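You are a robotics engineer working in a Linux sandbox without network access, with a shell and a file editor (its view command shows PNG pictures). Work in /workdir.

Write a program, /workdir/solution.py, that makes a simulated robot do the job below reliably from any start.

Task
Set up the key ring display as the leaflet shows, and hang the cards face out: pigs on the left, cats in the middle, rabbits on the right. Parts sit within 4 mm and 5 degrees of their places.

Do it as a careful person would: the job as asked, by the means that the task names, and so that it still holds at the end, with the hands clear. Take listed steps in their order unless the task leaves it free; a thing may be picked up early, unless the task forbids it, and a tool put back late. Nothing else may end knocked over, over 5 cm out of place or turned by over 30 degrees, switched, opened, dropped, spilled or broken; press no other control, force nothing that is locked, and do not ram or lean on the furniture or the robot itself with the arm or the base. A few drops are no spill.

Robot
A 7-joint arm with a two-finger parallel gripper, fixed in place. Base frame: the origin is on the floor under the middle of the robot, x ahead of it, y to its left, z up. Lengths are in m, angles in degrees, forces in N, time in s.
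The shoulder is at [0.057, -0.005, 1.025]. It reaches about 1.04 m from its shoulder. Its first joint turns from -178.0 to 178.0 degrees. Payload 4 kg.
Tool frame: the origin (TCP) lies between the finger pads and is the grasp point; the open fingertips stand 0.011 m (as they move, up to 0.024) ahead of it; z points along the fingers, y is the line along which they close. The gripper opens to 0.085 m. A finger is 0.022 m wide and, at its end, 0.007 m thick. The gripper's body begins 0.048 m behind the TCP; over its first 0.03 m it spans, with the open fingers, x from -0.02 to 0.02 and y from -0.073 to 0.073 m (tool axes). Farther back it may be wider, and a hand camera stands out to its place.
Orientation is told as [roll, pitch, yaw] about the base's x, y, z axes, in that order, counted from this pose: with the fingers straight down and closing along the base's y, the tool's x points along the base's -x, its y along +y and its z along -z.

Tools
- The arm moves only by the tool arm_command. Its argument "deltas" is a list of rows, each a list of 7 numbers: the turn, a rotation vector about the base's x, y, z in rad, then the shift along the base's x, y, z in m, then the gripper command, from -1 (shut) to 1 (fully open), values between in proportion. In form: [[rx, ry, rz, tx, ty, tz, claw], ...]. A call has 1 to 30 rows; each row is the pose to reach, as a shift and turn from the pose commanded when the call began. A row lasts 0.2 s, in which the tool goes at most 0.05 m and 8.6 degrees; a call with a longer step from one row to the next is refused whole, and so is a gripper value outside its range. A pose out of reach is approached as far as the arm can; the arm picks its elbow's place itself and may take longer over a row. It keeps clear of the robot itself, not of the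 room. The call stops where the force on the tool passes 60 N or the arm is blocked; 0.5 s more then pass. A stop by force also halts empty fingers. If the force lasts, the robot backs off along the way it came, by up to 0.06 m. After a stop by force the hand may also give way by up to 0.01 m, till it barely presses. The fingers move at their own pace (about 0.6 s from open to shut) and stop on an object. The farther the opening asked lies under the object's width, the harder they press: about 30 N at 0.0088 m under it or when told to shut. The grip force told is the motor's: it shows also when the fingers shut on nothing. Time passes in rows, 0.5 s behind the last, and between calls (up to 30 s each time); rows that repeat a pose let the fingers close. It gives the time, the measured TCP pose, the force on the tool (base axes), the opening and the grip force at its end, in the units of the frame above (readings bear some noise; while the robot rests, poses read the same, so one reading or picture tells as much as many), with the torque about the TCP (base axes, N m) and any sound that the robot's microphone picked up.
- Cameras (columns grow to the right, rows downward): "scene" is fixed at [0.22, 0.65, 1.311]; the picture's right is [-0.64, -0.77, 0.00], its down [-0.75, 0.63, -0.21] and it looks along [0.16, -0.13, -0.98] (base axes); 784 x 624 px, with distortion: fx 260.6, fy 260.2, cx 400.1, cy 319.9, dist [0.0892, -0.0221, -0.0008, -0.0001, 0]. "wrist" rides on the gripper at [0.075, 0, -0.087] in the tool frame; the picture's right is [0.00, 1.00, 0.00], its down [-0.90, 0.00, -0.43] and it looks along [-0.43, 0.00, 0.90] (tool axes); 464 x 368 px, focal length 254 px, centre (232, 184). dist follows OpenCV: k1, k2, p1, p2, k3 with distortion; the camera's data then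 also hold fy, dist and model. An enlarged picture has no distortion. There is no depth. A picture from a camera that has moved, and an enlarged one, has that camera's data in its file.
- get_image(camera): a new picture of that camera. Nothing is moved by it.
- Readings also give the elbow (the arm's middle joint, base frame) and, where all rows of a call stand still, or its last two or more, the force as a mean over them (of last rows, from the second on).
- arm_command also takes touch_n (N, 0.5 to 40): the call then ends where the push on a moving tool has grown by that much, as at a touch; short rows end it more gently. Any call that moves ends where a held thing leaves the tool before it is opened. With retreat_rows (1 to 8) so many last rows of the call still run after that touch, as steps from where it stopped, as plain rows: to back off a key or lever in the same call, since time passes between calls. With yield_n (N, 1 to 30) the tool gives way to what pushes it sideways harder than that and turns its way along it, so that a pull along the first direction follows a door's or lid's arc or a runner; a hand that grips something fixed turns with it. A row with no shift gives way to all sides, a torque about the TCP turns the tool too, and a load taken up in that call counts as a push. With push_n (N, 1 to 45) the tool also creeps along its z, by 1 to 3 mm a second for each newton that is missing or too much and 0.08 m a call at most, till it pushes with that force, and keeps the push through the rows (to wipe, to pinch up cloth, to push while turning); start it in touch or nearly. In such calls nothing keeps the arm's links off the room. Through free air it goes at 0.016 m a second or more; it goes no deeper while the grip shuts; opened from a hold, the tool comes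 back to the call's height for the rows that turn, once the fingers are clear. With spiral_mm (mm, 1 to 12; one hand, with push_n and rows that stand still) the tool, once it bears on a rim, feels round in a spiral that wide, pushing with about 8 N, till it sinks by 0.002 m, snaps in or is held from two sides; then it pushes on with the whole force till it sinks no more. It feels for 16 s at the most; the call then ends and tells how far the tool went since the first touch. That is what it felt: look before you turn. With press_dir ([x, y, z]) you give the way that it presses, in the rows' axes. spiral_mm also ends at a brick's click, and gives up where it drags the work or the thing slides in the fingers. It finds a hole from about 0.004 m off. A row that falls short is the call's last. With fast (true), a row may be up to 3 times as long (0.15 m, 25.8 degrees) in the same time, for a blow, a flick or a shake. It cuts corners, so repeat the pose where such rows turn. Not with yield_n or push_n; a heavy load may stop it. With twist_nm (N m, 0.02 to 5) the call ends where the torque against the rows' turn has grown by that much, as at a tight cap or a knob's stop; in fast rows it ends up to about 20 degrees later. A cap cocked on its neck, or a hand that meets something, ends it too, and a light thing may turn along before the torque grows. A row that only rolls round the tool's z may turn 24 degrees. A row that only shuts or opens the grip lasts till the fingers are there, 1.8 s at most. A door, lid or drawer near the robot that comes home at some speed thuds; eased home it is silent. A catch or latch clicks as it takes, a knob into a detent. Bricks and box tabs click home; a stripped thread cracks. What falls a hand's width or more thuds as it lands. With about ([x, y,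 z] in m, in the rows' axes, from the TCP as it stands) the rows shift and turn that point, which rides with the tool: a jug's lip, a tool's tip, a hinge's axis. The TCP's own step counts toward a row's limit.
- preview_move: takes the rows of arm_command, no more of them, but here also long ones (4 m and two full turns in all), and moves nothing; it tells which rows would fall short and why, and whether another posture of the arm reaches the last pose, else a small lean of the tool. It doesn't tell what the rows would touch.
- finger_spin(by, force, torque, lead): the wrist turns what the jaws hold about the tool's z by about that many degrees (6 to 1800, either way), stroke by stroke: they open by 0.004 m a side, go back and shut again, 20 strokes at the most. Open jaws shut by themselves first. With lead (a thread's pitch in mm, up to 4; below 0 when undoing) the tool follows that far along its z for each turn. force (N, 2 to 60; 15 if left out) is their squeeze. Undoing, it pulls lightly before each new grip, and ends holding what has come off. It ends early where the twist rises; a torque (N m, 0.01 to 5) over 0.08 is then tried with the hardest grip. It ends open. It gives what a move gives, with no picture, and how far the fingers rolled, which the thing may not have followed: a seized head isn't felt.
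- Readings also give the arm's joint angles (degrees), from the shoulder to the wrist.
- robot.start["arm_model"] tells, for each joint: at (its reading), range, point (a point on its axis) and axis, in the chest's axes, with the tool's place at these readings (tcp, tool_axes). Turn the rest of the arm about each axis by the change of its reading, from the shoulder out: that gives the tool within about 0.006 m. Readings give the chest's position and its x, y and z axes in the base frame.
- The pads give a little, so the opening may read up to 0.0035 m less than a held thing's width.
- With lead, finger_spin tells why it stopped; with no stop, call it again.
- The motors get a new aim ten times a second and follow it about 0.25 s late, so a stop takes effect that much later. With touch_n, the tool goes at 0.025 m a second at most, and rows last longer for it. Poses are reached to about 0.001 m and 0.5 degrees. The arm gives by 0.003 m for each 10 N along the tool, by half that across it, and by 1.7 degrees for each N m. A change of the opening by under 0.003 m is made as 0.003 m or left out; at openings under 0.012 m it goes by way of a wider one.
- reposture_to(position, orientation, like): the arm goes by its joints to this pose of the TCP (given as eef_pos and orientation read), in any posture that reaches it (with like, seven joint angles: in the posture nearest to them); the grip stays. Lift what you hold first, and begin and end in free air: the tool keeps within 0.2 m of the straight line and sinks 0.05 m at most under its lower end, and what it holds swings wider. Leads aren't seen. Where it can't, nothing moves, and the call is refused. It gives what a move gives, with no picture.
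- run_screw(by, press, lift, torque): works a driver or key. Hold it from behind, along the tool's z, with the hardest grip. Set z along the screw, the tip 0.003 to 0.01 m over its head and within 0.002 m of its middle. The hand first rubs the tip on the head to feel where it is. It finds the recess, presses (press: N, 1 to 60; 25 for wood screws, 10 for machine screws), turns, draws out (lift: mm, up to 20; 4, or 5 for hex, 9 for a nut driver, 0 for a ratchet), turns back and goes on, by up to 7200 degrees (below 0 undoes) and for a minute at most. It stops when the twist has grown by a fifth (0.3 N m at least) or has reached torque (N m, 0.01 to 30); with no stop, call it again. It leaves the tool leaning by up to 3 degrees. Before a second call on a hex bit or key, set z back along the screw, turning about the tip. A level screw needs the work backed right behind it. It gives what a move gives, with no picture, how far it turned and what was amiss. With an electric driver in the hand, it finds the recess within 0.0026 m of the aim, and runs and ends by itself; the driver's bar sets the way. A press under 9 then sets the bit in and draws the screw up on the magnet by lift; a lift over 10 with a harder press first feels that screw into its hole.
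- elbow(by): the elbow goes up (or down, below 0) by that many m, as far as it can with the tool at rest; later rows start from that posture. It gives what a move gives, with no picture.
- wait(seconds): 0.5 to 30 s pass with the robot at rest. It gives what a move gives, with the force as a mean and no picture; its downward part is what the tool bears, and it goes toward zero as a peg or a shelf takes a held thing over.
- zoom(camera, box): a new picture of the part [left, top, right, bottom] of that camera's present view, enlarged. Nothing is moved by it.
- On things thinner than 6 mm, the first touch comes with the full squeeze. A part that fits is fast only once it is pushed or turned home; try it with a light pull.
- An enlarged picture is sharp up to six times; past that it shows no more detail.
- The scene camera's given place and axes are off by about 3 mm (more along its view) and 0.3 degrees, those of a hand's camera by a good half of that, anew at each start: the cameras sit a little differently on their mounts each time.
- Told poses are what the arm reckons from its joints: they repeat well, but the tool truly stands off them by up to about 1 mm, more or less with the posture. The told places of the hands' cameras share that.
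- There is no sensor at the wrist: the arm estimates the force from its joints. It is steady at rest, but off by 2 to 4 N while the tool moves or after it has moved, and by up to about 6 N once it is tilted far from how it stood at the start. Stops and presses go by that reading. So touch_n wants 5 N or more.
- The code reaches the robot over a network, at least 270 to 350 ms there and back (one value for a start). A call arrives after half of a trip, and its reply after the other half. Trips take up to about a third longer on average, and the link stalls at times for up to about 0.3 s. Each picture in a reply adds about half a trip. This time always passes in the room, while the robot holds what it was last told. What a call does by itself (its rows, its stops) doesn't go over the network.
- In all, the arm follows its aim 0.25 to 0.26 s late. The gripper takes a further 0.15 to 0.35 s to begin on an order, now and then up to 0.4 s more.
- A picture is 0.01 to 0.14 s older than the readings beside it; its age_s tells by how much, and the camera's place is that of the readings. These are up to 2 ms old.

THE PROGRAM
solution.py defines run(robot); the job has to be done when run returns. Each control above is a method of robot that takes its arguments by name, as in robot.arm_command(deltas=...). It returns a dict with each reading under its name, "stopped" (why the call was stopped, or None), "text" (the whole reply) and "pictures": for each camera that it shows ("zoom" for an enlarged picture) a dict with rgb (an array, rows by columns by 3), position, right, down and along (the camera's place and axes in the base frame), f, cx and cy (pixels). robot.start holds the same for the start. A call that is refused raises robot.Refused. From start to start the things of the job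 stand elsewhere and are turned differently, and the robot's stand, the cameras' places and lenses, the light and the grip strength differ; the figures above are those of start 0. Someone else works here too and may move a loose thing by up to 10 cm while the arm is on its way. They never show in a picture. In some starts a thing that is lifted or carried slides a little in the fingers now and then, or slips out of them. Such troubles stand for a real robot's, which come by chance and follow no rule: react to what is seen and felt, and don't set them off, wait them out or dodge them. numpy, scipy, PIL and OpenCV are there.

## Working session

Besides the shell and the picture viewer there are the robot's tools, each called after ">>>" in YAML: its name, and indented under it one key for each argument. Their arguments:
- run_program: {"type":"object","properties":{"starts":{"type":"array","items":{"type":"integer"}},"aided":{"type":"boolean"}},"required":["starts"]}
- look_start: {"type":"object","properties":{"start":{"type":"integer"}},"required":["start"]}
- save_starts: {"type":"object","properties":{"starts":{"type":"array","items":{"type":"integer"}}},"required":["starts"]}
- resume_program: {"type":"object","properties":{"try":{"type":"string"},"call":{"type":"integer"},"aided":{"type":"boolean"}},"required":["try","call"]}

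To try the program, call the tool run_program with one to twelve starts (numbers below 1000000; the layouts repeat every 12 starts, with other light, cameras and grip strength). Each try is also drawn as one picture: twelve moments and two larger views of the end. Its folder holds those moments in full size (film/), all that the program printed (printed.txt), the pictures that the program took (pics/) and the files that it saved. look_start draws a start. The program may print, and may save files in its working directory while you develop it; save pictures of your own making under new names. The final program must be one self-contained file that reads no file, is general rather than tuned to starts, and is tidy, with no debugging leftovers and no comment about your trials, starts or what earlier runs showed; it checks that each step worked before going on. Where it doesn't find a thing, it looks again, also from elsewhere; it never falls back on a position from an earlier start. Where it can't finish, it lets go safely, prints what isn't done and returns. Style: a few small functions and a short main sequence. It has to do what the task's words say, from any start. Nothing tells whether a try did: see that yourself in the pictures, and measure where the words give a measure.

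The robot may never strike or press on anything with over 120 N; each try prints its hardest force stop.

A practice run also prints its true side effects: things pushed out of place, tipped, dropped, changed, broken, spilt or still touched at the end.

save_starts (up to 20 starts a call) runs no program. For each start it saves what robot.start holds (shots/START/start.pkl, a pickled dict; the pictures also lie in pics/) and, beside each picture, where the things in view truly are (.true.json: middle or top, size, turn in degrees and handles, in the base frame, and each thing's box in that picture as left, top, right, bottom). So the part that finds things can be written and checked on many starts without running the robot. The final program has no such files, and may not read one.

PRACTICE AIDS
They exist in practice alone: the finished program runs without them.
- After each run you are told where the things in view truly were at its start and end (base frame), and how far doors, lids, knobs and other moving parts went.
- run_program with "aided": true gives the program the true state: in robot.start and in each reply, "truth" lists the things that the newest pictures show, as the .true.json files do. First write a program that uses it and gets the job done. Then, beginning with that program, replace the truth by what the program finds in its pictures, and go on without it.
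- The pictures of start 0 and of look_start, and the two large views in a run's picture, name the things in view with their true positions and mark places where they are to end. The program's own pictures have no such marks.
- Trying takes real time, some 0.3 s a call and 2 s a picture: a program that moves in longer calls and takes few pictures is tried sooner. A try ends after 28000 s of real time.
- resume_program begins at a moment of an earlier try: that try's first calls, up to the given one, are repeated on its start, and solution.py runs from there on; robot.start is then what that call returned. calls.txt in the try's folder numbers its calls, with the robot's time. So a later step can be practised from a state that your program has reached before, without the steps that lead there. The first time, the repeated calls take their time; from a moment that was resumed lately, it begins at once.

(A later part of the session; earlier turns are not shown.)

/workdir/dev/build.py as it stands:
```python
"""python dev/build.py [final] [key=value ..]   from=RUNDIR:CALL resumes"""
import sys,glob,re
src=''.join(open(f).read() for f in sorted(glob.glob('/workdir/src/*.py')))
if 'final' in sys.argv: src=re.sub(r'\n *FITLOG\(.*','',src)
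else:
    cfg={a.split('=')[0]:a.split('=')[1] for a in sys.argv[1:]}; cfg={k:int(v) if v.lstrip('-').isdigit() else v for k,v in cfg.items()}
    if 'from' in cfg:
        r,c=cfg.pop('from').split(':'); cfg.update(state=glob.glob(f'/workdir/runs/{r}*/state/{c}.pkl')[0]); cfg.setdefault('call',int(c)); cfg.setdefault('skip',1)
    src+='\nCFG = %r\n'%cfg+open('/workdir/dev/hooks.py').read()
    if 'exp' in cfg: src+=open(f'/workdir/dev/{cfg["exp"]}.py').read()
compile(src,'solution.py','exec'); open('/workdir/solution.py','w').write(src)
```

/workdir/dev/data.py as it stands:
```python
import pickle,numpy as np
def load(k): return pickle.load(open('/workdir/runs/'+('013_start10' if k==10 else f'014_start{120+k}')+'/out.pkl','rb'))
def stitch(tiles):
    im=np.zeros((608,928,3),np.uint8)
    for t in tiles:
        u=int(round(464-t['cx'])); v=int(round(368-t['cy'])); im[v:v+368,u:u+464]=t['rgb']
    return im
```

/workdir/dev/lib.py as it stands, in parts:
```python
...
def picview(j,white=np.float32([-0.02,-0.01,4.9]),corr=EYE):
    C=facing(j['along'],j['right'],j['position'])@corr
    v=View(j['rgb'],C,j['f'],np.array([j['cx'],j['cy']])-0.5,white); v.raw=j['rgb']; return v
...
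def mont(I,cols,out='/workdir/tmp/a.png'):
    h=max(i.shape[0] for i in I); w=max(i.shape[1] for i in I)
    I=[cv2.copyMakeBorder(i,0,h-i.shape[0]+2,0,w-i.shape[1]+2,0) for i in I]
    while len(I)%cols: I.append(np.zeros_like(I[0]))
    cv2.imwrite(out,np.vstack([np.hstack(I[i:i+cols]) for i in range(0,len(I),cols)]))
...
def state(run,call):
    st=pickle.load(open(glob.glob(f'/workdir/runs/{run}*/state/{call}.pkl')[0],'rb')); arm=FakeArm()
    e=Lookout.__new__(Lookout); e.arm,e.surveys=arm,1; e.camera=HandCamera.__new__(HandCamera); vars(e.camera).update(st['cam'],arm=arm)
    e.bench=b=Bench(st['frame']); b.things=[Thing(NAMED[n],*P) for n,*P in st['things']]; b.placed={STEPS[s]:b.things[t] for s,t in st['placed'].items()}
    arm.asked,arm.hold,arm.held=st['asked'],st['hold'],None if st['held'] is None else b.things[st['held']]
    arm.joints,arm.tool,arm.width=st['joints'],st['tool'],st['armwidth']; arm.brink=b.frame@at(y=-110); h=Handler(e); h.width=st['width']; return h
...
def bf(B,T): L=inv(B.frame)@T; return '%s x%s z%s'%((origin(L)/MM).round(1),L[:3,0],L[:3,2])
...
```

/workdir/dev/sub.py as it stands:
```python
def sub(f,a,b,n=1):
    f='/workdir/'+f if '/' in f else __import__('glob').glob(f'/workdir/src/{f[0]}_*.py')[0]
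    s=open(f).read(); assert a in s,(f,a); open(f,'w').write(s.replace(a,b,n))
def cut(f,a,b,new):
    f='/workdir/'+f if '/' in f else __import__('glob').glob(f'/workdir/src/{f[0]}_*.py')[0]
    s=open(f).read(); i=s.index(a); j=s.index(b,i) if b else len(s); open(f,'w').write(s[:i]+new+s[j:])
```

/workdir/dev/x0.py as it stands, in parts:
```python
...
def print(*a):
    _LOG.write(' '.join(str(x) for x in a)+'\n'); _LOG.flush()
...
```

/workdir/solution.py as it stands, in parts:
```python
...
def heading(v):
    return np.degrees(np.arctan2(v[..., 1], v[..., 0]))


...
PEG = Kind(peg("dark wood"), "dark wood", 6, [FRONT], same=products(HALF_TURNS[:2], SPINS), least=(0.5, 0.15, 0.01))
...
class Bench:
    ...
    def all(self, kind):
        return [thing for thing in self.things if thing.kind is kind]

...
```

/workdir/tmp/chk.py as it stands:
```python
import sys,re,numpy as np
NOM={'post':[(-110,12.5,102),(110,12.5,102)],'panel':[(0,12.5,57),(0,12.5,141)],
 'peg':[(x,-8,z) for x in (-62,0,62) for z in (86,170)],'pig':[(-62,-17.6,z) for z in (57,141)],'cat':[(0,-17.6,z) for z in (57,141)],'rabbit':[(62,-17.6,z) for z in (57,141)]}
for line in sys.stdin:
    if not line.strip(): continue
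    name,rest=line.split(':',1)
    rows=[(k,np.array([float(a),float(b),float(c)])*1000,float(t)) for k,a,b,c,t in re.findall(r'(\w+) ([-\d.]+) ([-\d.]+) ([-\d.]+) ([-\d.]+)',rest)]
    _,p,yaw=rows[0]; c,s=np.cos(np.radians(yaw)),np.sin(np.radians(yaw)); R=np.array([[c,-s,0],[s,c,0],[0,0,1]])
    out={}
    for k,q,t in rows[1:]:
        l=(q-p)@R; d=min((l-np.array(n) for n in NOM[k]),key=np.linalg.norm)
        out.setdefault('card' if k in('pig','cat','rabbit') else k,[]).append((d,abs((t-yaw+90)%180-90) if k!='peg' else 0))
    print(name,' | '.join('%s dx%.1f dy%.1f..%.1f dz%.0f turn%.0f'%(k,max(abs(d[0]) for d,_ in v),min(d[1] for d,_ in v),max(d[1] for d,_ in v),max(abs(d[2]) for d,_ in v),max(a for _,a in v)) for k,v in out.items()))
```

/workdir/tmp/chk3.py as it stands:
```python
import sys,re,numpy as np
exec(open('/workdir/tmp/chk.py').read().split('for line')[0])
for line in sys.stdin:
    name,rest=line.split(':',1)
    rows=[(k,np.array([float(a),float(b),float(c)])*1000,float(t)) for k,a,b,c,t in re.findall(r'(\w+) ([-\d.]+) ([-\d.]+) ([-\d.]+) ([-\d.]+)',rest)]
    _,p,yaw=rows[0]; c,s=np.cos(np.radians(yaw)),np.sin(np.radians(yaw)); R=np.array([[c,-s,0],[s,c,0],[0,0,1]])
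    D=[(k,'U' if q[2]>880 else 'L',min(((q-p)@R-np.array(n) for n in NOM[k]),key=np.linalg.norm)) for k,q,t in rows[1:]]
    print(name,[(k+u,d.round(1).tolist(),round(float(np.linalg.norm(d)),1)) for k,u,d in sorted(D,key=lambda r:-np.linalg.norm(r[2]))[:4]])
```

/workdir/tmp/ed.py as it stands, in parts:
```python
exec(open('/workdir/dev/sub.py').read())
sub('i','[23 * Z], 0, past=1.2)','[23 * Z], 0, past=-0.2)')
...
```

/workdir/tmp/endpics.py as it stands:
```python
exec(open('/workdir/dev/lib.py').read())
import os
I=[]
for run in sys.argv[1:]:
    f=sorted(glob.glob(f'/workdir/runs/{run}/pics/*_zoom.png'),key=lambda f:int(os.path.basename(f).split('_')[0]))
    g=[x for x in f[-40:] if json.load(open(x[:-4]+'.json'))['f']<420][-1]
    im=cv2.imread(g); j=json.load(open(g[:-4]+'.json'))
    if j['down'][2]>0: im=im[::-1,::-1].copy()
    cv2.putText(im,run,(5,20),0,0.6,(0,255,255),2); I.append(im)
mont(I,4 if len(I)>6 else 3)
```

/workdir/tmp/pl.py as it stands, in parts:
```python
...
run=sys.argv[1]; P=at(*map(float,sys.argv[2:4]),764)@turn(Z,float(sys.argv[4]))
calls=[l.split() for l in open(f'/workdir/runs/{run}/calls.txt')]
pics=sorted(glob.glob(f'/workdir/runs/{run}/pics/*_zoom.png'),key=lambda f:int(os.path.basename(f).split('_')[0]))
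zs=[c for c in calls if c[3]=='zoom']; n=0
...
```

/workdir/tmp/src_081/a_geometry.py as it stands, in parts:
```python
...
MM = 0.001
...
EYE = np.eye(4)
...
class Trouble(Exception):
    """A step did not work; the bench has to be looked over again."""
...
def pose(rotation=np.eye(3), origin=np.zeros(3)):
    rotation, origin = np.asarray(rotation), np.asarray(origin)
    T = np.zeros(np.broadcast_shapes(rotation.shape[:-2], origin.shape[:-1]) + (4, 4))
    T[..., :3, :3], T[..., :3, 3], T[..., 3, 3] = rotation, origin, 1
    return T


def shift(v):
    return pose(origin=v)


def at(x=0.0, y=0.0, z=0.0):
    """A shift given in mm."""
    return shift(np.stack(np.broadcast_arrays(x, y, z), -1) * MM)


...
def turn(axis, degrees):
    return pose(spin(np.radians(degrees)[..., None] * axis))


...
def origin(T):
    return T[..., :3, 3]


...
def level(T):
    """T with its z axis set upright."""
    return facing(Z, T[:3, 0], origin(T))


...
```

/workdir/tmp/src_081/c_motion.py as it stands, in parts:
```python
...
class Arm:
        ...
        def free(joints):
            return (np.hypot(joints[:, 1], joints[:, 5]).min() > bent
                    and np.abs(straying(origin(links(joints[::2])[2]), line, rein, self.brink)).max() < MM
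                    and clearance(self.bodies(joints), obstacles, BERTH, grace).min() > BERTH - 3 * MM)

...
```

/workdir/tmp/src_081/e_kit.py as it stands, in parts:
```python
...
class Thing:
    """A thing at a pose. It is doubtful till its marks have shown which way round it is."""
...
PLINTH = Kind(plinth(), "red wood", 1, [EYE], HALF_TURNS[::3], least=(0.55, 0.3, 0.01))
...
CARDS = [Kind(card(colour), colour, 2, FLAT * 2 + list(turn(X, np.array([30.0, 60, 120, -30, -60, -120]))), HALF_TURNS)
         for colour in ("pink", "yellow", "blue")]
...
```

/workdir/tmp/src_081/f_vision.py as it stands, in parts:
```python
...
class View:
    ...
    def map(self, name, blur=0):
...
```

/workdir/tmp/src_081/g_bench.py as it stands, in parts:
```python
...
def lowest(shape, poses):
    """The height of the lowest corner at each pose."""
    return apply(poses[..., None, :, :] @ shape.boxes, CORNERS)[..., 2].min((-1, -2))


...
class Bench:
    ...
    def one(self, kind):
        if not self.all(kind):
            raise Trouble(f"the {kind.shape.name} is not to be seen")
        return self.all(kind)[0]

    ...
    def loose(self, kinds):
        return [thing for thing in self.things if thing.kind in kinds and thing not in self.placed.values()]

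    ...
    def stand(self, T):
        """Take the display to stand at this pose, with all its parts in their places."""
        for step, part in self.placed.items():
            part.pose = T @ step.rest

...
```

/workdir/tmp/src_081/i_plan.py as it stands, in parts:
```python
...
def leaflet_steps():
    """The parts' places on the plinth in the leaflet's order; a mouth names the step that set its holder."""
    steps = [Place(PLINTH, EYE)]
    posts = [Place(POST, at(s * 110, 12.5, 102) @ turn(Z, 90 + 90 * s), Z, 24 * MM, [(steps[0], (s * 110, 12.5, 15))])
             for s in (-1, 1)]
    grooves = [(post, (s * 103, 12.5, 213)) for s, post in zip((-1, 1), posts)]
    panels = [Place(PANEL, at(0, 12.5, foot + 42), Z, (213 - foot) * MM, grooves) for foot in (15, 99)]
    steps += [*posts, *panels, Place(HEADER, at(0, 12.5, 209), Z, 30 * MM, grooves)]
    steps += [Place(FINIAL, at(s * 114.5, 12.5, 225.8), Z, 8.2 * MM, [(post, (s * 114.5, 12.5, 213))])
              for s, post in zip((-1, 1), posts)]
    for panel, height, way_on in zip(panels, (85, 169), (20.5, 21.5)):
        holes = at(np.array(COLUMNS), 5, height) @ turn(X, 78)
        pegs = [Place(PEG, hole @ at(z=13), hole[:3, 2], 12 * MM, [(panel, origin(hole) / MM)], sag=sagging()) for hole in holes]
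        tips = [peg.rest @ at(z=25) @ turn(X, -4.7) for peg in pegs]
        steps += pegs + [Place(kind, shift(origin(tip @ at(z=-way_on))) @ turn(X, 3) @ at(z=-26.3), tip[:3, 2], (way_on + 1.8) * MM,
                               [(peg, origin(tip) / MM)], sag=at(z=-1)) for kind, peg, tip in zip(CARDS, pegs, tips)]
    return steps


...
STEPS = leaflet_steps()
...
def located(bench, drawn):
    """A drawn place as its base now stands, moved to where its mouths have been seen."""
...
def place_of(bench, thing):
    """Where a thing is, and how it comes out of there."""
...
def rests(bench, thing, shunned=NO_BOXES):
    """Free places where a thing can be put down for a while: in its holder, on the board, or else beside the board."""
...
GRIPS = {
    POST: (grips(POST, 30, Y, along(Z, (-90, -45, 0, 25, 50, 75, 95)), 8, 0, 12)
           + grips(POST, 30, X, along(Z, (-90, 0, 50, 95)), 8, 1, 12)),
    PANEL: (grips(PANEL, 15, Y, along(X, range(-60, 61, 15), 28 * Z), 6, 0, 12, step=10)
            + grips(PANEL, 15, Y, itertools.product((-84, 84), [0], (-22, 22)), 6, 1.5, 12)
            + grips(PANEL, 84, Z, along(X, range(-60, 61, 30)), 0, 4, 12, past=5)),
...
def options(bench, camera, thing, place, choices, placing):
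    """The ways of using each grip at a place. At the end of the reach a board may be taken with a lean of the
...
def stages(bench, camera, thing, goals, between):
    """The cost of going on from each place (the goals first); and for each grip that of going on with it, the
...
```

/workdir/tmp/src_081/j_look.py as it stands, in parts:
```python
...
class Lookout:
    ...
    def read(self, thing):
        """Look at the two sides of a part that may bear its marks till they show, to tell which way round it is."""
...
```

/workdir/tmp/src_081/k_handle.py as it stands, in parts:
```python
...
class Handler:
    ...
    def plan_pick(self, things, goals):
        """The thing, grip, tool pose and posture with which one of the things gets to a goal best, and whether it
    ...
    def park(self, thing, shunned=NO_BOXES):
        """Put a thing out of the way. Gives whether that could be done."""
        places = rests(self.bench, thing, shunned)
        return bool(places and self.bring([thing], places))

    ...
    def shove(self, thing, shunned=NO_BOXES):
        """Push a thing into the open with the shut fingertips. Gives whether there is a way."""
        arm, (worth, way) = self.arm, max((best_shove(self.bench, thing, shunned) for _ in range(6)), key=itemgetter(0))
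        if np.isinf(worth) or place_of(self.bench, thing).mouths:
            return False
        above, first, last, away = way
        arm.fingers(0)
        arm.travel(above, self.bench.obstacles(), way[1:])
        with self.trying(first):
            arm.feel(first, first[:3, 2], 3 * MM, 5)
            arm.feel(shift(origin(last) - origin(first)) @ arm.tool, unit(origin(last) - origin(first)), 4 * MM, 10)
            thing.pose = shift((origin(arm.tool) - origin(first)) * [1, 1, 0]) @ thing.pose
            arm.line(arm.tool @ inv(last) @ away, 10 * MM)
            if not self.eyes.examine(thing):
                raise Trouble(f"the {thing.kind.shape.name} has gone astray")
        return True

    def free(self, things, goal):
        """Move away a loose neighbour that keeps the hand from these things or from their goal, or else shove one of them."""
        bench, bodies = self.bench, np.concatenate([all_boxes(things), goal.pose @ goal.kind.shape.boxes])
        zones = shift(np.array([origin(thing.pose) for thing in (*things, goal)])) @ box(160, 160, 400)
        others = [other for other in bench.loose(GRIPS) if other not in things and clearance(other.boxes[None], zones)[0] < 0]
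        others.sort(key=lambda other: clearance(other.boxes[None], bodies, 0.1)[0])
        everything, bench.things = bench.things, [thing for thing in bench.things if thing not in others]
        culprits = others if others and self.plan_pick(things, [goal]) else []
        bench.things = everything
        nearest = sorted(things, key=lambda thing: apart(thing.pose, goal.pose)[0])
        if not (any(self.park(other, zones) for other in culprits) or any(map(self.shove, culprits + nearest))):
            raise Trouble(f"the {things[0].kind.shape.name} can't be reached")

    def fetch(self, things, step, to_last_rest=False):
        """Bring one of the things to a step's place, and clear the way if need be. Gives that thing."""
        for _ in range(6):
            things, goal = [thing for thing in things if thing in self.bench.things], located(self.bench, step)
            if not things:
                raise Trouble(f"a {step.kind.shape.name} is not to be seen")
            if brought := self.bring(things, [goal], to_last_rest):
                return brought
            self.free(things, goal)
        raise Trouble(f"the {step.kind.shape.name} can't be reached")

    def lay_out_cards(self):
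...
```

View /workdir/tmp/a.png

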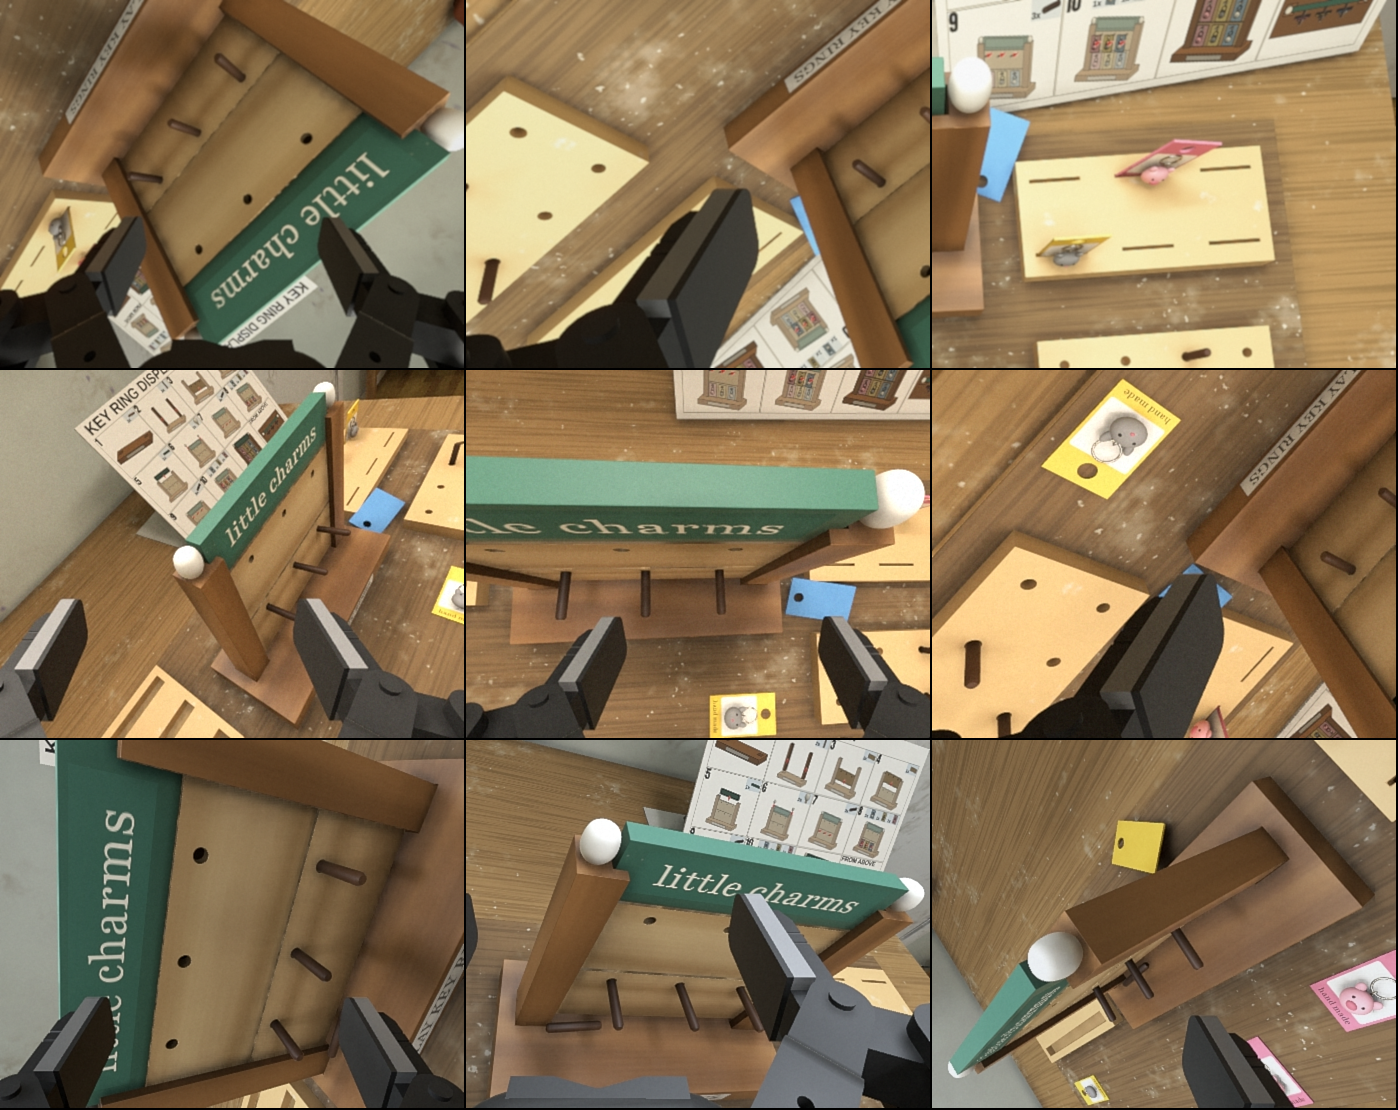

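```bash
cd /workdir && export OMP_NUM_THREADS=1 OPENBLAS_NUM_THREADS=1; cat > tmp/t081.txt <<'E'
317: plinth .262 .567 .764 -45 post .193 .654 .866 -45 post .349 .499 .866 135 panel .271 .576 .905 -45 peg .255 .562 .85 0 pig .206 .599 .905 -44 peg .299 .517 .849 0 cat .25 .555 .905 -42 peg .3 .517 .934 0 rabbit .292 .51 .821 -45 panel .27 .577 .821 -45 peg .257 .561 .934 0 pig .206 .601 .821 -47 peg .211 .605 .849 0 cat .25 .557 .821 -47 peg .212 .605 .934 0
318: plinth .319 .53 .764 -49 post .255 .622 .866 -49 post .401 .456 .866 131 panel .328 .539 .905 -49 peg .271 .573 .85 0 pig .266 .568 .904 -49 peg .353 .478 .934 0 cat .305 .519 .905 -48 peg .312 .525 .934 0 rabbit .345 .472 .821 -50 panel .328 .54 .821 -49 peg .311 .525 .849 0 pig .266 .569 .821 -49 peg .27 .572 .933 0 cat .306 .52 .821 -50 peg .352 .478 .849 0
320: plinth .331 .505 .764 -47 post .266 .594 .866 -47 post .416 .433 .866 133 panel .341 .514 .905 -47 peg .368 .454 .934 0 pig .28 .542 .821 -48 peg .325 .499 .85 0 cat .319 .494 .821 -47 peg .325 .499 .934 0 rabbit .361 .448 .905 -46 panel .34 .514 .821 -47 peg .283 .545 .85 0 pig .276 .538 .905 -47 peg .282 .544 .933 0 cat .318 .492 .905 -46 peg .367 .454 .85 0
321: plinth .271 .567 .764 -46 post .204 .655 .866 -46 post .357 .496 .866 134 panel .28 .575 .821 -46 peg .266 .56 .934 0 pig .217 .6 .905 -46 peg .307 .515 .85 0 cat .256 .553 .821 -45 peg .309 .516 .934 0 rabbit .301 .509 .906 -45 panel .281 .575 .905 -46 peg .22 .605 .849 0 pig .214 .599 .821 -46 peg .223 .605 .934 0 cat .259 .554 .905 -47 peg .264 .56 .85 0
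E
python tmp/chk3.py < tmp/t081.txt; python tmp/chk.py < tmp/t081.txt
cat > tmp/ts.py <<'E'
exec(open('/workdir/dev/lib.py').read())
import os
for run in sys.argv[1:]:
    for call in sorted(int(f[:-4]) for f in os.listdir(f'/workdir/runs/{run}/state')):
        h=state(run,call)
        if len(h.bench.placed)>=2: break
    b=h.bench; h.arm.held=None; b.failures=[]
    for s in list(b.placed)[1:]: b.things.remove(b.placed.pop(s))
    out=[]
    for card in b.loose(CARDS):
        if place_of(b,card).mouths: continue
        c=[]
        for frame in ([],[Thing(s.kind,located(b,s).pose) for s in STEPS[1:11]]):
            b.things+=frame
            k=options(b,h.camera,card,place_of(b,card),GRIPS[card.kind],False).costs; c.append('%.1f/%d'%(k.min(),np.isfinite(k).any((1,2)).sum()))
            b.things=[t for t in b.things if t not in frame]
        out.append('%s%s %s'%(card.kind.colour[:2],(origin(inv(b.one(PLINTH).pose)@card.pose)/MM).round().astype(int)[:2],'>'.join(c)))
    print(int(run.split('start')[1])%12,run,call,' | '.join(out),flush=True)
E
(python tmp/ts.py 073_start52 068_start40 075_start57 & python tmp/ts.py 073_start46 075_start64 075_start59 & python tmp/ts.py 068_start36 068_start37 075_start60 & python tmp/ts.py 068_start38 068_start39 075_start62 & python tmp/ts.py 068_start41 068_start42 073_start55 & python tmp/ts.py 068_start44 073_start45 073_start47 & python tmp/ts.py 073_start54 073_start56 075_start63 & wait) 2>&1 | sort -n | cut -c1-300
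```

```text
317 [('pigL', [-1.6, 2.0, 0.0], 2.6), ('catL', [-1.4, 2.0, 0.0], 2.5), ('pegL', [-0.9, -1.2, -1.0], 1.8), ('pegL', [-0.5, -1.2, -1.0], 1.6)]
318 [('pigL', [-2.2, 3.2, 0.0], 3.9), ('pigU', [-1.5, 2.5, -1.0], 3.1), ('pegU', [-1.8, -1.4, -1.0], 2.5), ('pegL', [-1.5, -1.3, -1.0], 2.2)]
320 [('pigL', [0.2, 5.5, 0.0], 5.5), ('pegU', [0.1, -1.2, -1.0], 1.6), ('catL', [-0.1, 1.3, 0.0], 1.3), ('catU', [0.6, -0.8, 0.0], 1.0)]
321 [('catL', [-0.3, -2.9, 0.0], 2.9), ('pegL', [-0.8, -2.3, -1.0], 2.6), ('pegL', [0.4, -2.2, 0.0], 2.3), ('pegL', [0.2, -1.9, 0.0], 1.9)]
317 post dx0.4 dy0.2..0.9 dz0 turn0 | panel dx1.4 dy0.2..0.2 dz0 turn0 | peg dx1.4 dy-1.2..0.2 dz1 turn0 | card dx1.6 dy-1.5..2.0 dz0 turn3
318 post dx1.4 dy-0.4..0.8 dz0 turn0 | panel dx1.6 dy0.2..0.9 dz0 turn0 | peg dx1.9 dy-1.4..-0.0 dz1 turn0 | card dx2.2 dy-0.8..3.2 dz1 turn1
320 post dx0.6 dy0.6..0.7 dz0 turn0 | panel dx0.4 dy0.2..1.0 dz0 turn0 | peg dx0.5 dy-1.2..0.3 dz1 turn0 | card dx0.6 dy-0.8..5.5 dz0 turn1
321 post dx0.8 dy0.0..0.4 dz0 turn0 | panel dx1.2 dy-0.5..0.3 dz0 turn0 | peg dx1.6 dy-2.3..-0.1 dz1 turn0 | card dx1.0 dy-2.9..1.7 dz1 turn1
0 068_start36 130 pi[219 198] 1.0/8>1.0/8 | pi[384  45] 0.3/77>0.3/75 | ye[409 143] 0.2/92>0.2/88 | bl[288  13] 1.8/10>1.8/10
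0 075_start60 132 pi[219 199] 1.1/8>1.1/8 | pi[385  47] 0.3/83>0.3/81 | ye[410 145] 0.1/94>0.1/90 | bl[290  14] 1.8/12>1.8/12
1 068_start37 193 pi[384   0] 1.8/12>1.8/12 | pi[227 144] 0.1/20>0.1/20 | ye[173  93] 0.2/16>0.2/16 | bl[246  29] 0.6/42>0.6/42
2 068_start38 86 pi[412 -48] 0.1/131>0.1/129 | ye[419 105] 1.4/23>1.4/23 | bl[328 -41] 0.1/27>0.1/27
2 075_start62 88 pi[412 -47] 0.1/132>0.1/130 | ye[420 105] 1.3/23>1.3/23 | bl[328 -41] 0.1/31>0.1/31
3 068_start39 119 pi[452 -38] 1.3/56>1.3/56 | ye[233  13] 0.2/61>0.2/61 | ye[415  76] 0.8/30>0.8/30 | bl[396  16] 0.1/77>0.1/77
3 075_start63 124 pi[450 -45] 1.2/68>1.2/68 | ye[233  11] 0.1/77>0.1/77 | ye[416  71] 0.8/31>0.8/31 | bl[395  10] 0.1/86>0.1/86
4 068_start40 108 pi[436  34] 1.9/10>1.9/10 | ye[365 127] 0.5/34>0.5/34 | bl[333 -70] 0.1/62>0.1/62 | bl[244  86] 0.6/30>0.6/23
4 073_start52 134 pi[435  32] 1.8/10>1.8/10 | ye[364 126] 0.5/39>0.5/39 | bl[331 -71] 0.1/60>0.1/60 | bl[242  84] 0.4/28>0.4/26
4 075_start64 108 pi[436  32] 1.9/13>1.9/13 | ye[365 126] 0.5/37>0.5/37 | bl[333 -71] 0.1/54>0.1/54 | bl[244  84] 0.4/23>0.4/23
5 068_start41 111 pi[289  86] 2.0/6>2.0/6 | pi[475   2] 0.1/118>0.1/118 | ye[353  55] 0.1/103>0.1/100
6 068_start42 162 pi[300 119] inf/0>inf/0 | ye[332 145] 0.8/28>0.8/28 | bl[175 112] 1.7/15>1.8/9 | bl[274 -36] 0.4/26>0.4/24
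6 073_start54 170 pi[303 122] inf/0>inf/0 | ye[335 148] 0.8/28>0.8/28 | bl[179 114] 1.6/15>1.7/11 | bl[278 -33] 0.3/32>0.3/30
7 073_start55 136 pi[352 -72] 0.2/33>0.2/33 | pi[231 177] 0.0/40>0.0/40 | ye[  95 -171] 1.3/69>1.3/63 | ye[414 121] 1.1/28>1.1/28
8 068_start44 99 pi[451 -57] 1.2/31>1.2/31 | pi[366 108] inf/0>inf/0 | ye[429  86] inf/0>inf/0 | ye[203 -73] 0.1/90>0.4/44 | bl[325 -72] 0.6/54>0.6/54 | bl[215  44] 0.6/95>0.6/49
8 073_start56 96 pi[450 -53] 1.1/25>1.1/25 | pi[364 111] inf/0>inf/0 | ye[203 -70] 0.1/99>0.3/45 | ye[428  90] inf/0>inf/0 | bl[324 -69] 0.6/54>0.6/54 | bl[213  47] 0.6/91>0.6/48
9 073_start45 77 pi[312 184] 0.1/56>0.1/56 | bl[157 132] 1.4/30>1.4/26
9 075_start57 77 pi[314 186] 0.1/56>0.1/56 | bl[160 135] 1.4/29>1.4/25
10 073_start46 162 pi[346 -27] 2.1/3>2.1/3 | ye[ 121 -149] 1.4/69>1.4/62 | bl[193 186] 0.0/69>0.0/68 | bl[236  -8] 0.1/76>0.1/76
11 073_start47 88 pi[445  -1] 1.7/44>1.7/44 | ye[356  72] 1.8/8>1.8/8 | bl[227  84] 0.9/50>0.9/46
11 075_start59 90 pi[446  -3] 1.6/60>1.6/60 | ye[357  70] 1.6/8>1.6/8 | bl[229  83] 1.0/49>1.0/49
```

```bash
cd /workdir && export OMP_NUM_THREADS=1 OPENBLAS_NUM_THREADS=1; sed -n '600,603p' runs/081_start316/calls.txt | cut -c1-300; cat > tmp/w.py <<'E'
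exec(open('/workdir/dev/lib.py').read())
import os
run=sys.argv[1]; P=np.array(list(map(float,sys.argv[2:5]))); lo,hi,n=map(int,sys.argv[5:8])
calls=[l.split() for l in open(f'/workdir/runs/{run}/calls.txt')]
pics=sorted(glob.glob(f'/workdir/runs/{run}/pics/*_zoom.png'),key=lambda f:int(os.path.basename(f).split('_')[0]))
zs=[c for c in calls if c[3]=='zoom']; S=[]; last=None
for c,x in zip(zs,pics):
    if not lo<float(c[1])<hi: continue
    j=json.load(open(x[:-4]+'.json')); d=P-j['position']; z=d@j['along']
    u,v=j['cx']+j['f']*(d@j['right'])/z,j['cy']+j['f']*(d@j['down'])/z
    if z>0 and 20<u<444 and 20<v<348 and z<0.33 and (last is None or norm(np.array(j['position'])-last)>0.01):
        im=cv2.imread(x); cv2.putText(im,'%s %ss'%(c[0],c[1]),(5,25),0,0.9,(0,255,255),2); S.append(cv2.resize(im,None,fx=0.55,fy=0.55,interpolation=cv2.INTER_AREA)); last=np.array(j['position'])
print(len(S)); mont(S[:n],6,sys.argv[8])
E
python tmp/w.py 081_start316 .56 .38 .76 900 1700 30 tmp/a.png; python tmp/w.py 081_start322 .53 .29 .76 1100 1900 30 tmp/b.png
```

```text
600 1435.6 s zoom
601 1436.5 s zoom
602 1439.0 s reposture_to
603 1439.3 s zoom
5
14
```

View /workdir/tmp/a.png

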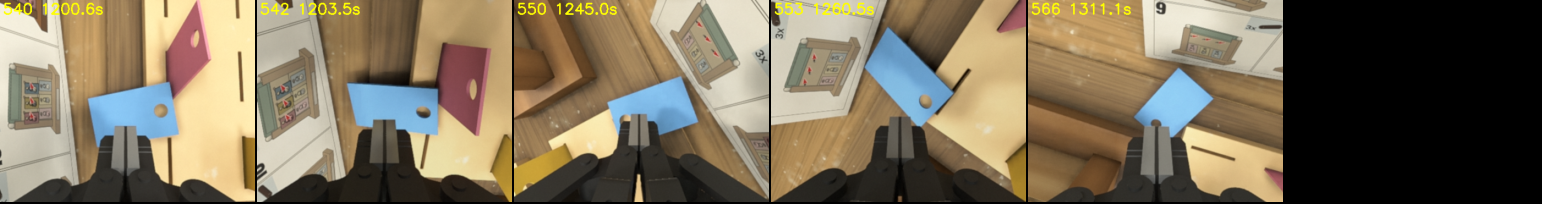

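View /workdir/tmp/b.png

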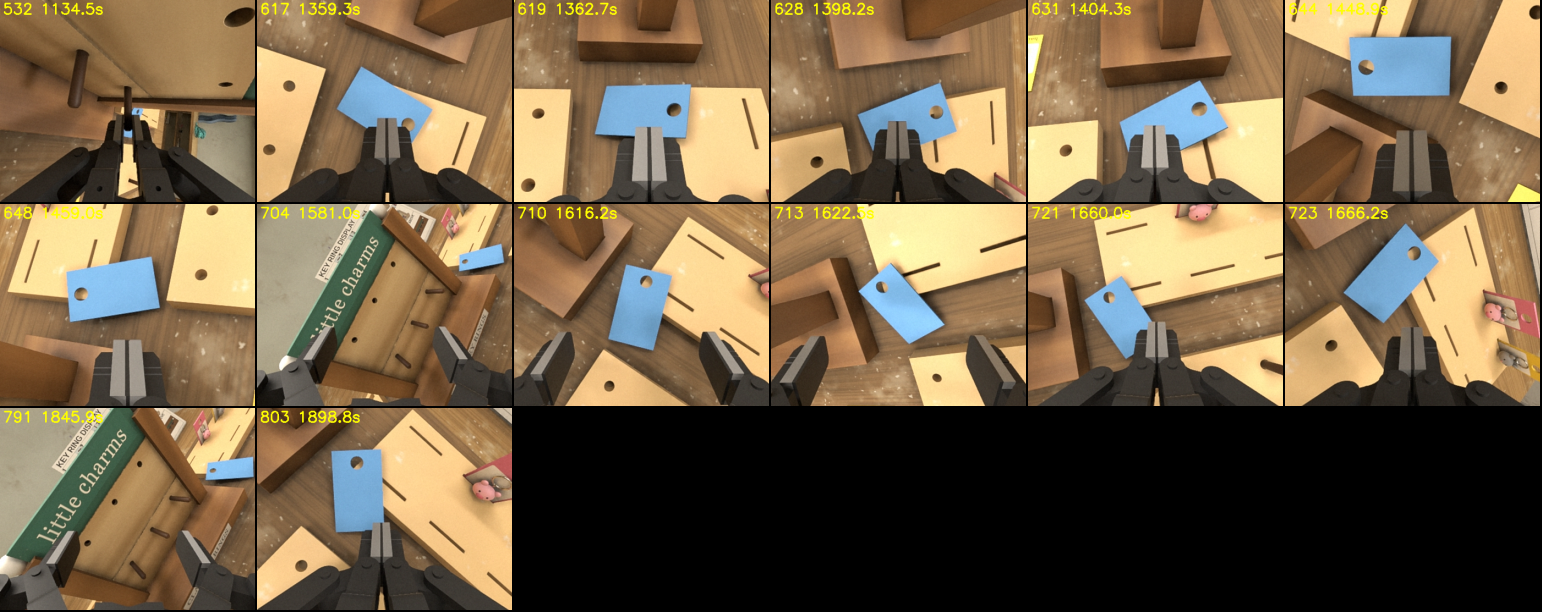

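```bash
cd /workdir && export OMP_NUM_THREADS=1 OPENBLAS_NUM_THREADS=1; sed -n '/^def stages/,/^def random_shoves/p' src/i_plan.py; sed -n '/^def blocked/,/^$/p' src/i_plan.py; cat > tmp/tr.py <<'E'
exec(open('/workdir/dev/lib.py').read())
import os
def make(which):
    run,P,laid,blk={'316':('075_start64',at(335,491,764)@turn(Z,-46),[(1,205,402,-135),(0,102,504,-134),(2,-1,606,-135)],(244,84)),
              '322':('073_start46',at(372,462,764)@turn(Z,-46),[(2,7,668,134),(0,93,577,-137),(1,331,287,-137)],(236,-8))}[which]
    for call in sorted(int(f[:-4]) for f in os.listdir(f'/workdir/runs/{run}/state')):
        h=state(run,call)
        if len(h.bench.placed)>=2: break
    b=h.bench; h.arm.held=None; b.failures=[]; M=P@inv(level(b.one(PLINTH).pose))
    b.frame=M@b.frame
    for t in b.things: t.pose=M@t.pose
    for s in STEPS[1:11]:
        if s not in b.placed: b.placed[s]=b.loose([s.kind])[0]
    b.stand(P)
    stray=[c for c in b.loose(CARDS) if not place_of(b,c).mouths]
    blue=min(stray,key=lambda c:norm(origin(inv(P)@c.pose)[:2]/MM-blk)); stray.remove(blue)
    for k,x,y,yaw in laid:
        c=[c for c in stray if c.kind is CARDS[k]][0]; lie=turn(X,-90); c.pose=at(x,y,b.frame[2,3]/MM)@turn(Z,yaw)@shift(-Z*lowest(c.kind.shape,lie))@lie
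    return h,b,blue
if __name__=='__main__':
  for which in sys.argv[1:]:
    h,b,blue=make(which); goal=located(b,STEPS[13]); t=time.process_time()
    print(which,bf(b,blue.pose),'plan',h.plan_pick([blue],[goal]) is not None,'%.1fs'%(time.process_time()-t))
    ways=options(b,h.camera,blue,place_of(b,blue),GRIPS[blue.kind],False); print(' grips',np.isfinite(ways.costs).any((1,2)).sum(),'goal',np.isfinite(options(b,h.camera,blue,goal,GRIPS[blue.kind],True).costs).any((1,2)).sum())
    R=rests(b,blue); g=np.isfinite(ways.costs).any((1,2)); st=stages(b,h.camera,blue,[goal],R)[0]
    for r,s in zip(R,st[1:]):
        o=np.isfinite(options(b,h.camera,blue,r,GRIPS[blue.kind],True).costs).any((1,2)); print('  ',bf(b,r.pose),r.risk,o.sum(),(o&g).sum(),round(float(s),1))
E
python tmp/tr.py 316 > tmp/r1.txt 2>&1 & python tmp/tr.py 322 > tmp/r2.txt 2>&1; wait; cat tmp/r1.txt tmp/r2.txt
```

```text
def stages(bench, camera, thing, goals, between):
    """The cost of going on from each place (the goals first); and for each grip that of going on with it, the
    arm's posture at the next place, and whether that is a goal."""
    def best_at(place):
        return options(bench, camera, thing, place, GRIPS[thing.kind], True).best()[::2]

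    arriving, postures = map(np.array, zip(*[best_at(place) for place in goals + between]))
    leaving = np.array([best_at(Place(thing.kind, landing(thing.kind, place.pose)))[0] if topples(thing.kind, place.pose)
                        else costs for place, costs in zip(goals + between, arriving)])
    risks = np.array([place.risk for place in goals + between])
    further = risks + np.repeat([0, np.inf], [len(goals), len(between)])
    for _ in range(3):
        onward = (arriving + further[:, None]).min(0)
        further[len(goals):] = (risks + REGRIP + (leaving + onward).min(1))[len(goals):]
    onward = arriving + further[:, None]
    best = onward.argmin(0)
    return further, onward.min(0), postures[best, np.arange(len(best))], best < len(goals)


# ---------------------------------------------------------------- shoves

def random_shoves(thing, count):
def blocked(bench, thing, place):
    """Whether a loose thing lies in the way to a place in the display."""
    bodies = products(place.way(0.01, -place.depth / 2, -place.depth), place.kind.shape.boxes)
    return place.drawn in STEPS and clearance(bodies[None], bench.boxes(thing, *bench.placed.values()))[0] < MM

316 [242.6 132.1  18. ] x[ 0.98  0.16 -0.07] z[ 0.18 -0.92  0.35] plan True 2.9s
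 grips 23 goal 13
   [ 100.  -104.    12.1] x[1. 0. 0.] z[-0.   -0.97 -0.24] 0.5 92 2 10.8
   [100.  -78.   12.1] x[0. 1. 0.] z[ 0.97 -0.   -0.24] 0.5 175 17 9.1
   [ 100.  -104.    12.1] x[-1.  0.  0.] z[ 0.    0.97 -0.24] 0.5 96 2 10.8
   [100.  -78.   12.1] x[-0. -1.  0.] z[-0.97  0.   -0.24] 0.5 174 18 9.2
   [ 100.  -104.     1.1] x[1. 0. 0.] z[0. 1. 0.] 0 49 0 9.7
   [100.  -78.    1.1] x[0. 1. 0.] z[-1.  0.  0.] 0 65 0 6.0
   [ 100.  -104.     1.1] x[-1.  0.  0.] z[-0. -1.  0.] 0 48 0 9.7
   [100.  -78.    1.1] x[-0. -1.  0.] z[ 1. -0.  0.] 0 65 0 9.8
   [ 100.  -130.    36.5] x[1. 0. 0.] z[0.   0.31 0.95] 0.3 54 0 10.0
   [125.  -78.   36.5] x[0. 1. 0.] z[-0.31  0.    0.95] 0.3 137 0 6.5
   [100.  -78.   36.5] x[-1.  0.  0.] z[-0.   -0.31  0.95] 0.3 42 0 10.0
   [ 75.  -78.   36.5] x[-0. -1.  0.] z[ 0.31 -0.    0.95] 0.3 160 0 10.1
   [100.  -78.   36.5] x[1. 0. 0.] z[ 0.    0.31 -0.95] 0.5 38 0 10.2
   [ 75.  -78.   36.5] x[0. 1. 0.] z[-0.31  0.   -0.95] 0.5 153 0 6.7
   [ 100.  -130.    36.5] x[-1.  0.  0.] z[-0.   -0.31 -0.95] 0.5 48 0 10.2
   [125.  -78.   36.5] x[-0. -1.  0.] z[ 0.31 -0.   -0.95] 0.5 130 0 10.3
Traceback (most recent call last):
  File "/workdir/tmp/tr.py", line 22, in <module>
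    h,b,blue=make(which); goal=located(b,STEPS[13]); t=time.process_time()
             ~~~~^^^^^^^
  File "/workdir/tmp/tr.py", line 13, in make
    if s not in b.placed: b.placed[s]=b.loose([s.kind])[0]
                                      ~~~~~~~~~~~~~~~~~^^^
IndexError: list index out of range
```

```bash
cd /workdir && export OMP_NUM_THREADS=1 OPENBLAS_NUM_THREADS=1; sed -i 's/if s not in b.placed: b.placed\[s\]=b.loose(\[s.kind\])\[0\]/if s not in b.placed:\n            if not b.loose([s.kind]): b.things.append(Thing(s.kind,EYE))\n            b.placed[s]=b.loose([s.kind])[0]/' tmp/tr.py; cat > tmp/tu.py <<'E'
exec(open('/workdir/tmp/tr.py').read().split("if __name__")[0])
src=open('/workdir/src/i_plan.py').read(); body=src[src.index('def stages'):src.index('# ---------------------------------------------------------------- shoves')]
exec(body.replace('def stages','def stages6').replace('range(3)','range(6)'))
g=np.random.default_rng(int(sys.argv[2]))
for n in range(4):
    h,b,blue=make(sys.argv[1])
    if n or int(sys.argv[2])>1:
        blue.pose=shift(g.normal(size=3)*[2,2,0]*MM)@blue.pose@turn(X,g.normal()*2)
        M=shift(g.normal(size=3)*[4,4,0]*MM); b.stand(M@b.one(PLINTH).pose)
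    goal=located(b,STEPS[13]); ways=options(b,h.camera,blue,place_of(b,blue),GRIPS[blue.kind],False); c=ways.costs.min((1,2)); out=[]
    for clear in (0,1):
        if clear: b.things=[t for t in b.things if t is blue or t.kind not in CARDS]
        R=rests(b,blue); out+=[round(float((c+f(b,h.camera,blue,[goal],R)[1]).min()),1) for f in (stages,stages6)]+[(origin(inv(b.frame)@R[1].pose)[:2]/MM).round().tolist()]
    print(sys.argv[1],'grips',np.isfinite(c).sum(),out,flush=True)
E
(for s in 1 2 3; do timeout 70 python tmp/tu.py 316 $s & timeout 70 python tmp/tu.py 322 $s & done; wait) 2>&1 | sort
```

```text
316 grips 21 [inf, inf, [100.0, -78.0], 9.2, 9.2, [-175.0, -104.0]]
316 grips 22 [9.0, 9.0, [100.0, -78.0], 8.6, 8.6, [-100.0, -78.0]]
316 grips 22 [inf, inf, [100.0, -78.0], 9.0, 9.0, [-175.0, -104.0]]
316 grips 23 [10.1, 10.1, [100.0, -78.0], 8.9, 8.9, [-175.0, -104.0]]
316 grips 25 [8.9, 8.9, [100.0, -78.0], 8.4, 8.4, [-125.0, -78.0]]
316 grips 30 [inf, inf, [100.0, -78.0], 8.7, 8.7, [-175.0, -104.0]]
322 grips 65 [6.7, 6.7, [-125.0, -130.0], 7.3, 7.3, [-225.0, -104.0]]
322 grips 78 [6.4, 6.4, [-125.0, -130.0], 6.8, 6.8, [-225.0, -104.0]]
322 grips 78 [6.6, 6.6, [-125.0, -130.0], 7.1, 7.1, [-225.0, -104.0]]
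322 grips 81 [6.5, 6.5, [-125.0, -130.0], 6.5, 6.5, [-225.0, -104.0]]
322 grips 81 [6.6, 6.6, [-125.0, -130.0], 6.6, 6.6, [-225.0, -104.0]]
322 grips 86 [6.2, 6.2, [-125.0, -130.0], 6.6, 6.6, [-225.0, -104.0]]
```

```bash
cd /workdir && export OMP_NUM_THREADS=1 OPENBLAS_NUM_THREADS=1; grep -n "\.free(\|\.fetch(" src/*.py; cat > tmp/e.py <<'E'
exec(open('/workdir/dev/sub.py').read())
sub('i','(20.5, 21.5)','(20.5, 21)')
sub('k','''        """Move away a loose neighbour that keeps the hand from these things or from their goal, or else shove one of them."""''',
'''        """Move away a loose neighbour that keeps the hand from these things or from their goal, or else shove one of them.
        Gives whether either could be done."""''')
sub('k','''        if not (any(self.park(other, zones) for other in culprits) or any(map(self.shove, culprits + nearest))):
            raise Trouble(f"the {things[0].kind.shape.name} can't be reached")
''','''        return any(self.park(other, zones) for other in culprits) or any(map(self.shove, culprits + nearest))

    def can_grip(self, thing):
        ways = options(self.bench, self.camera, thing, place_of(self.bench, thing), GRIPS[thing.kind], False)
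        return np.isfinite(ways.costs.min())
''')
sub('k','''        """Bring one of the things to a step's place, and clear the way if need be. Gives that thing."""''',
'''        """Bring one of the things to a step's place, and clear the way if need be. Gives that thing. One that is only
        to be laid ready may stay as it is for now, and is not shoved for mere want of room to turn it in."""''')
sub('k','''            self.free(things, goal)
        raise Trouble(f"the {step.kind.shape.name} can't be reached")
''','''            if to_last_rest and self.can_grip(things[0]) or not self.free(things, goal):
                break
        if not to_last_rest:
            raise Trouble(f"the {step.kind.shape.name} can't be reached")
''')
E
python tmp/e.py; diff -r src tmp/src_081; cat > tmp/tv.py <<'E'
exec(open('/workdir/tmp/tr.py').read().split("if __name__")[0])
class Picked(Exception): pass
def pick(thing,*a): raise Picked(thing.kind.colour)
g=np.random.default_rng(int(sys.argv[1]))
for n in range(2):
    h,b,blue=make('316'); log=[]; h.pick=pick; h.shove=lambda t,*a: log.append('shove') or False
    for t in b.things: t.doubtful=False
    b.things=[t for t in b.things if t.kind not in CARDS or t is blue or place_of(b,t).mouths or t.pose[2,1]<-0.99 and origin(inv(b.frame)@t.pose)[1]<0]
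    blue.pose=shift(g.normal(size=3)*[2,2,0]*MM)@blue.pose@turn(X,g.normal()*2); b.stand(shift(g.normal(size=3)*[4,4,0]*MM)@b.one(PLINTH).pose)
    try: log.append(('laid',h.fetch([blue],STEPS[13],True)))
    except Picked as e: log.append(('pick',str(e)))
    h.can_grip=lambda t: False; h.plan_pick=lambda *a: None
    log.append(h.fetch([blue],STEPS[13],True))
    try: h.fetch([blue],STEPS[13])
    except Trouble as e: log.append(str(e))
    del h.can_grip,h.plan_pick
    b.things=[t for t in b.things if t is blue or t.kind not in CARDS]
    for s in STEPS[11:19]: b.placed[s]=Thing(s.kind,EYE); b.things.append(b.placed[s])
    b.stand(b.one(PLINTH).pose)
    try: log.append(h.fetch([blue],STEPS[19]))
    except Picked as e: log.append(('last: pick',str(e)))
    except Trouble as e: log.append(('last',str(e)))
    print(log,flush=True)
E
(for s in 1 2 3 4 5 6; do timeout 80 python tmp/tv.py $s & done; wait) 2>&1 | sort
```

```text
src/k_handle.py:370:            self.free(things, goal)
src/k_handle.py:378:                    self.fetch([card], step, to_last_rest=True)
src/k_handle.py:384:        self.bench.placed[step] = self.fetch(self.bench.loose([step.kind]), step)
diff -r src/i_plan.py tmp/src_081/i_plan.py
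57c57
<     for panel, height, way_on in zip(panels, (85, 169), (20.5, 21)):
---
>     for panel, height, way_on in zip(panels, (85, 169), (20.5, 21.5)):
diff -r src/k_handle.py tmp/src_081/k_handle.py
350,351c350
<         """Move away a loose neighbour that keeps the hand from these things or from their goal, or else shove one of them.
<         Gives whether either could be done."""
---
>         """Move away a loose neighbour that keeps the hand from these things or from their goal, or else shove one of them."""
360,364c359,360
<         return any(self.park(other, zones) for other in culprits) or any(map(self.shove, culprits + nearest))
< 
<     def can_grip(self, thing):
<         ways = options(self.bench, self.camera, thing, place_of(self.bench, thing), GRIPS[thing.kind], False)
<         return np.isfinite(ways.costs.min())
---
>         if not (any(self.park(other, zones) for other in culprits) or any(map(self.shove, culprits + nearest))):
>             raise Trouble(f"the {things[0].kind.shape.name} can't be reached")
367,368c363
<         """Bring one of the things to a step's place, and clear the way if need be. Gives that thing. One that is only
<         to be laid ready may stay as it is for now, and is not shoved for mere want of room to turn it in."""
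---
>         """Bring one of the things to a step's place, and clear the way if need be. Gives that thing."""
375,378c370,371
<             if to_last_rest and self.can_grip(things[0]) or not self.free(things, goal):
<                 break
<         if not to_last_rest:
<             raise Trouble(f"the {step.kind.shape.name} can't be reached")
---
>             self.free(things, goal)
>         raise Trouble(f"the {step.kind.shape.name} can't be reached")
[('laid', None), 'shove', None, 'shove', "the blue card can't be reached", ('last: pick', 'blue')]
[('laid', None), 'shove', None, 'shove', "the blue card can't be reached", ('last: pick', 'blue')]
[('laid', None), 'shove', None, 'shove', "the blue card can't be reached", ('last: pick', 'blue')]
[('laid', None), 'shove', None, 'shove', "the blue card can't be reached", ('last: pick', 'blue')]
[('laid', None), 'shove', None, 'shove', "the blue card can't be reached", ('last: pick', 'blue')]
[('laid', None), 'shove', None, 'shove', "the blue card can't be reached", ('last: pick', 'blue')]
[('pick', 'blue'), 'shove', None, 'shove', "the blue card can't be reached", ('last: pick', 'blue')]
[('pick', 'blue'), 'shove', None, 'shove', "the blue card can't be reached", ('last: pick', 'blue')]
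[('pick', 'blue'), 'shove', None, 'shove', "the blue card can't be reached", ('last: pick', 'blue')]
[('pick', 'blue'), 'shove', None, 'shove', "the blue card can't be reached", ('last: pick', 'blue')]
[('pick', 'blue'), 'shove', None, 'shove', "the blue card can't be reached", ('last: pick', 'blue')]
[('pick', 'blue'), 'shove', None, 'shove', "the blue card can't be reached", ('last: pick', 'blue')]
```

```bash
cd /workdir && export OMP_NUM_THREADS=1 OPENBLAS_NUM_THREADS=1; python dev/build.py final && cp solution.py tmp/final_082.py && cp -r src tmp/src_082; python - <<'E'
s=open('/workdir/tmp/tr.py').read()
s=s.replace("M=P@inv(level(b.one(PLINTH).pose))","""M=P@inv(level(b.one(PLINTH).pose))
    if which=='322':
        pegs=np.mean([origin(t.pose) for t in b.all(PEG)],0); assert len(b.all(PEG))==6
        M=at(473.5,196.8,780)@turn(Z,-46-heading(b.frame[:3,0]))@shift(-pegs); M[2,3]=0""")
open('/workdir/tmp/tr.py','w').write(s)
E
sed -i 's/range(4)/range(2)/; s/for f in (stages,stages6)/for f in (stages,)/' tmp/tu.py; (for s in 1 2 3 4 5 6; do timeout 60 python tmp/tu.py 322 $s & done; wait) 2>&1 | sort
```

```text
322 grips 67 [6.7, [-125.0, -130.0], 7.5, [-225.0, -104.0]]
322 grips 70 [6.7, [-125.0, -104.0], 6.6, [-225.0, -104.0]]
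322 grips 72 [6.6, [-125.0, -130.0], 7.5, [-225.0, -104.0]]
322 grips 74 [6.6, [-125.0, -130.0], 7.5, [-225.0, -104.0]]
322 grips 76 [6.7, [-125.0, -130.0], 6.8, [-225.0, -104.0]]
322 grips 78 [6.4, [-150.0, -104.0], 7.0, [-225.0, -104.0]]
322 grips 78 [6.6, [-125.0, -130.0], 7.4, [-225.0, -104.0]]
322 grips 81 [6.5, [-125.0, -130.0], 7.3, [-225.0, -104.0]]
322 grips 81 [7.1, [-150.0, -104.0], 7.0, [-225.0, -104.0]]
322 grips 82 [6.6, [-125.0, -130.0], 7.4, [-225.0, -104.0]]
322 grips 82 [6.7, [-150.0, -104.0], 7.2, [-225.0, -104.0]]
322 grips 86 [6.3, [-125.0, -104.0], 6.2, [-225.0, -104.0]]
```

```bash
cd /workdir && export OMP_NUM_THREADS=1 OPENBLAS_NUM_THREADS=1; python tmp/endpics.py 081_start317 081_start318 081_start320 081_start321 081_start319 081_start323
```

```text
(no output)
```

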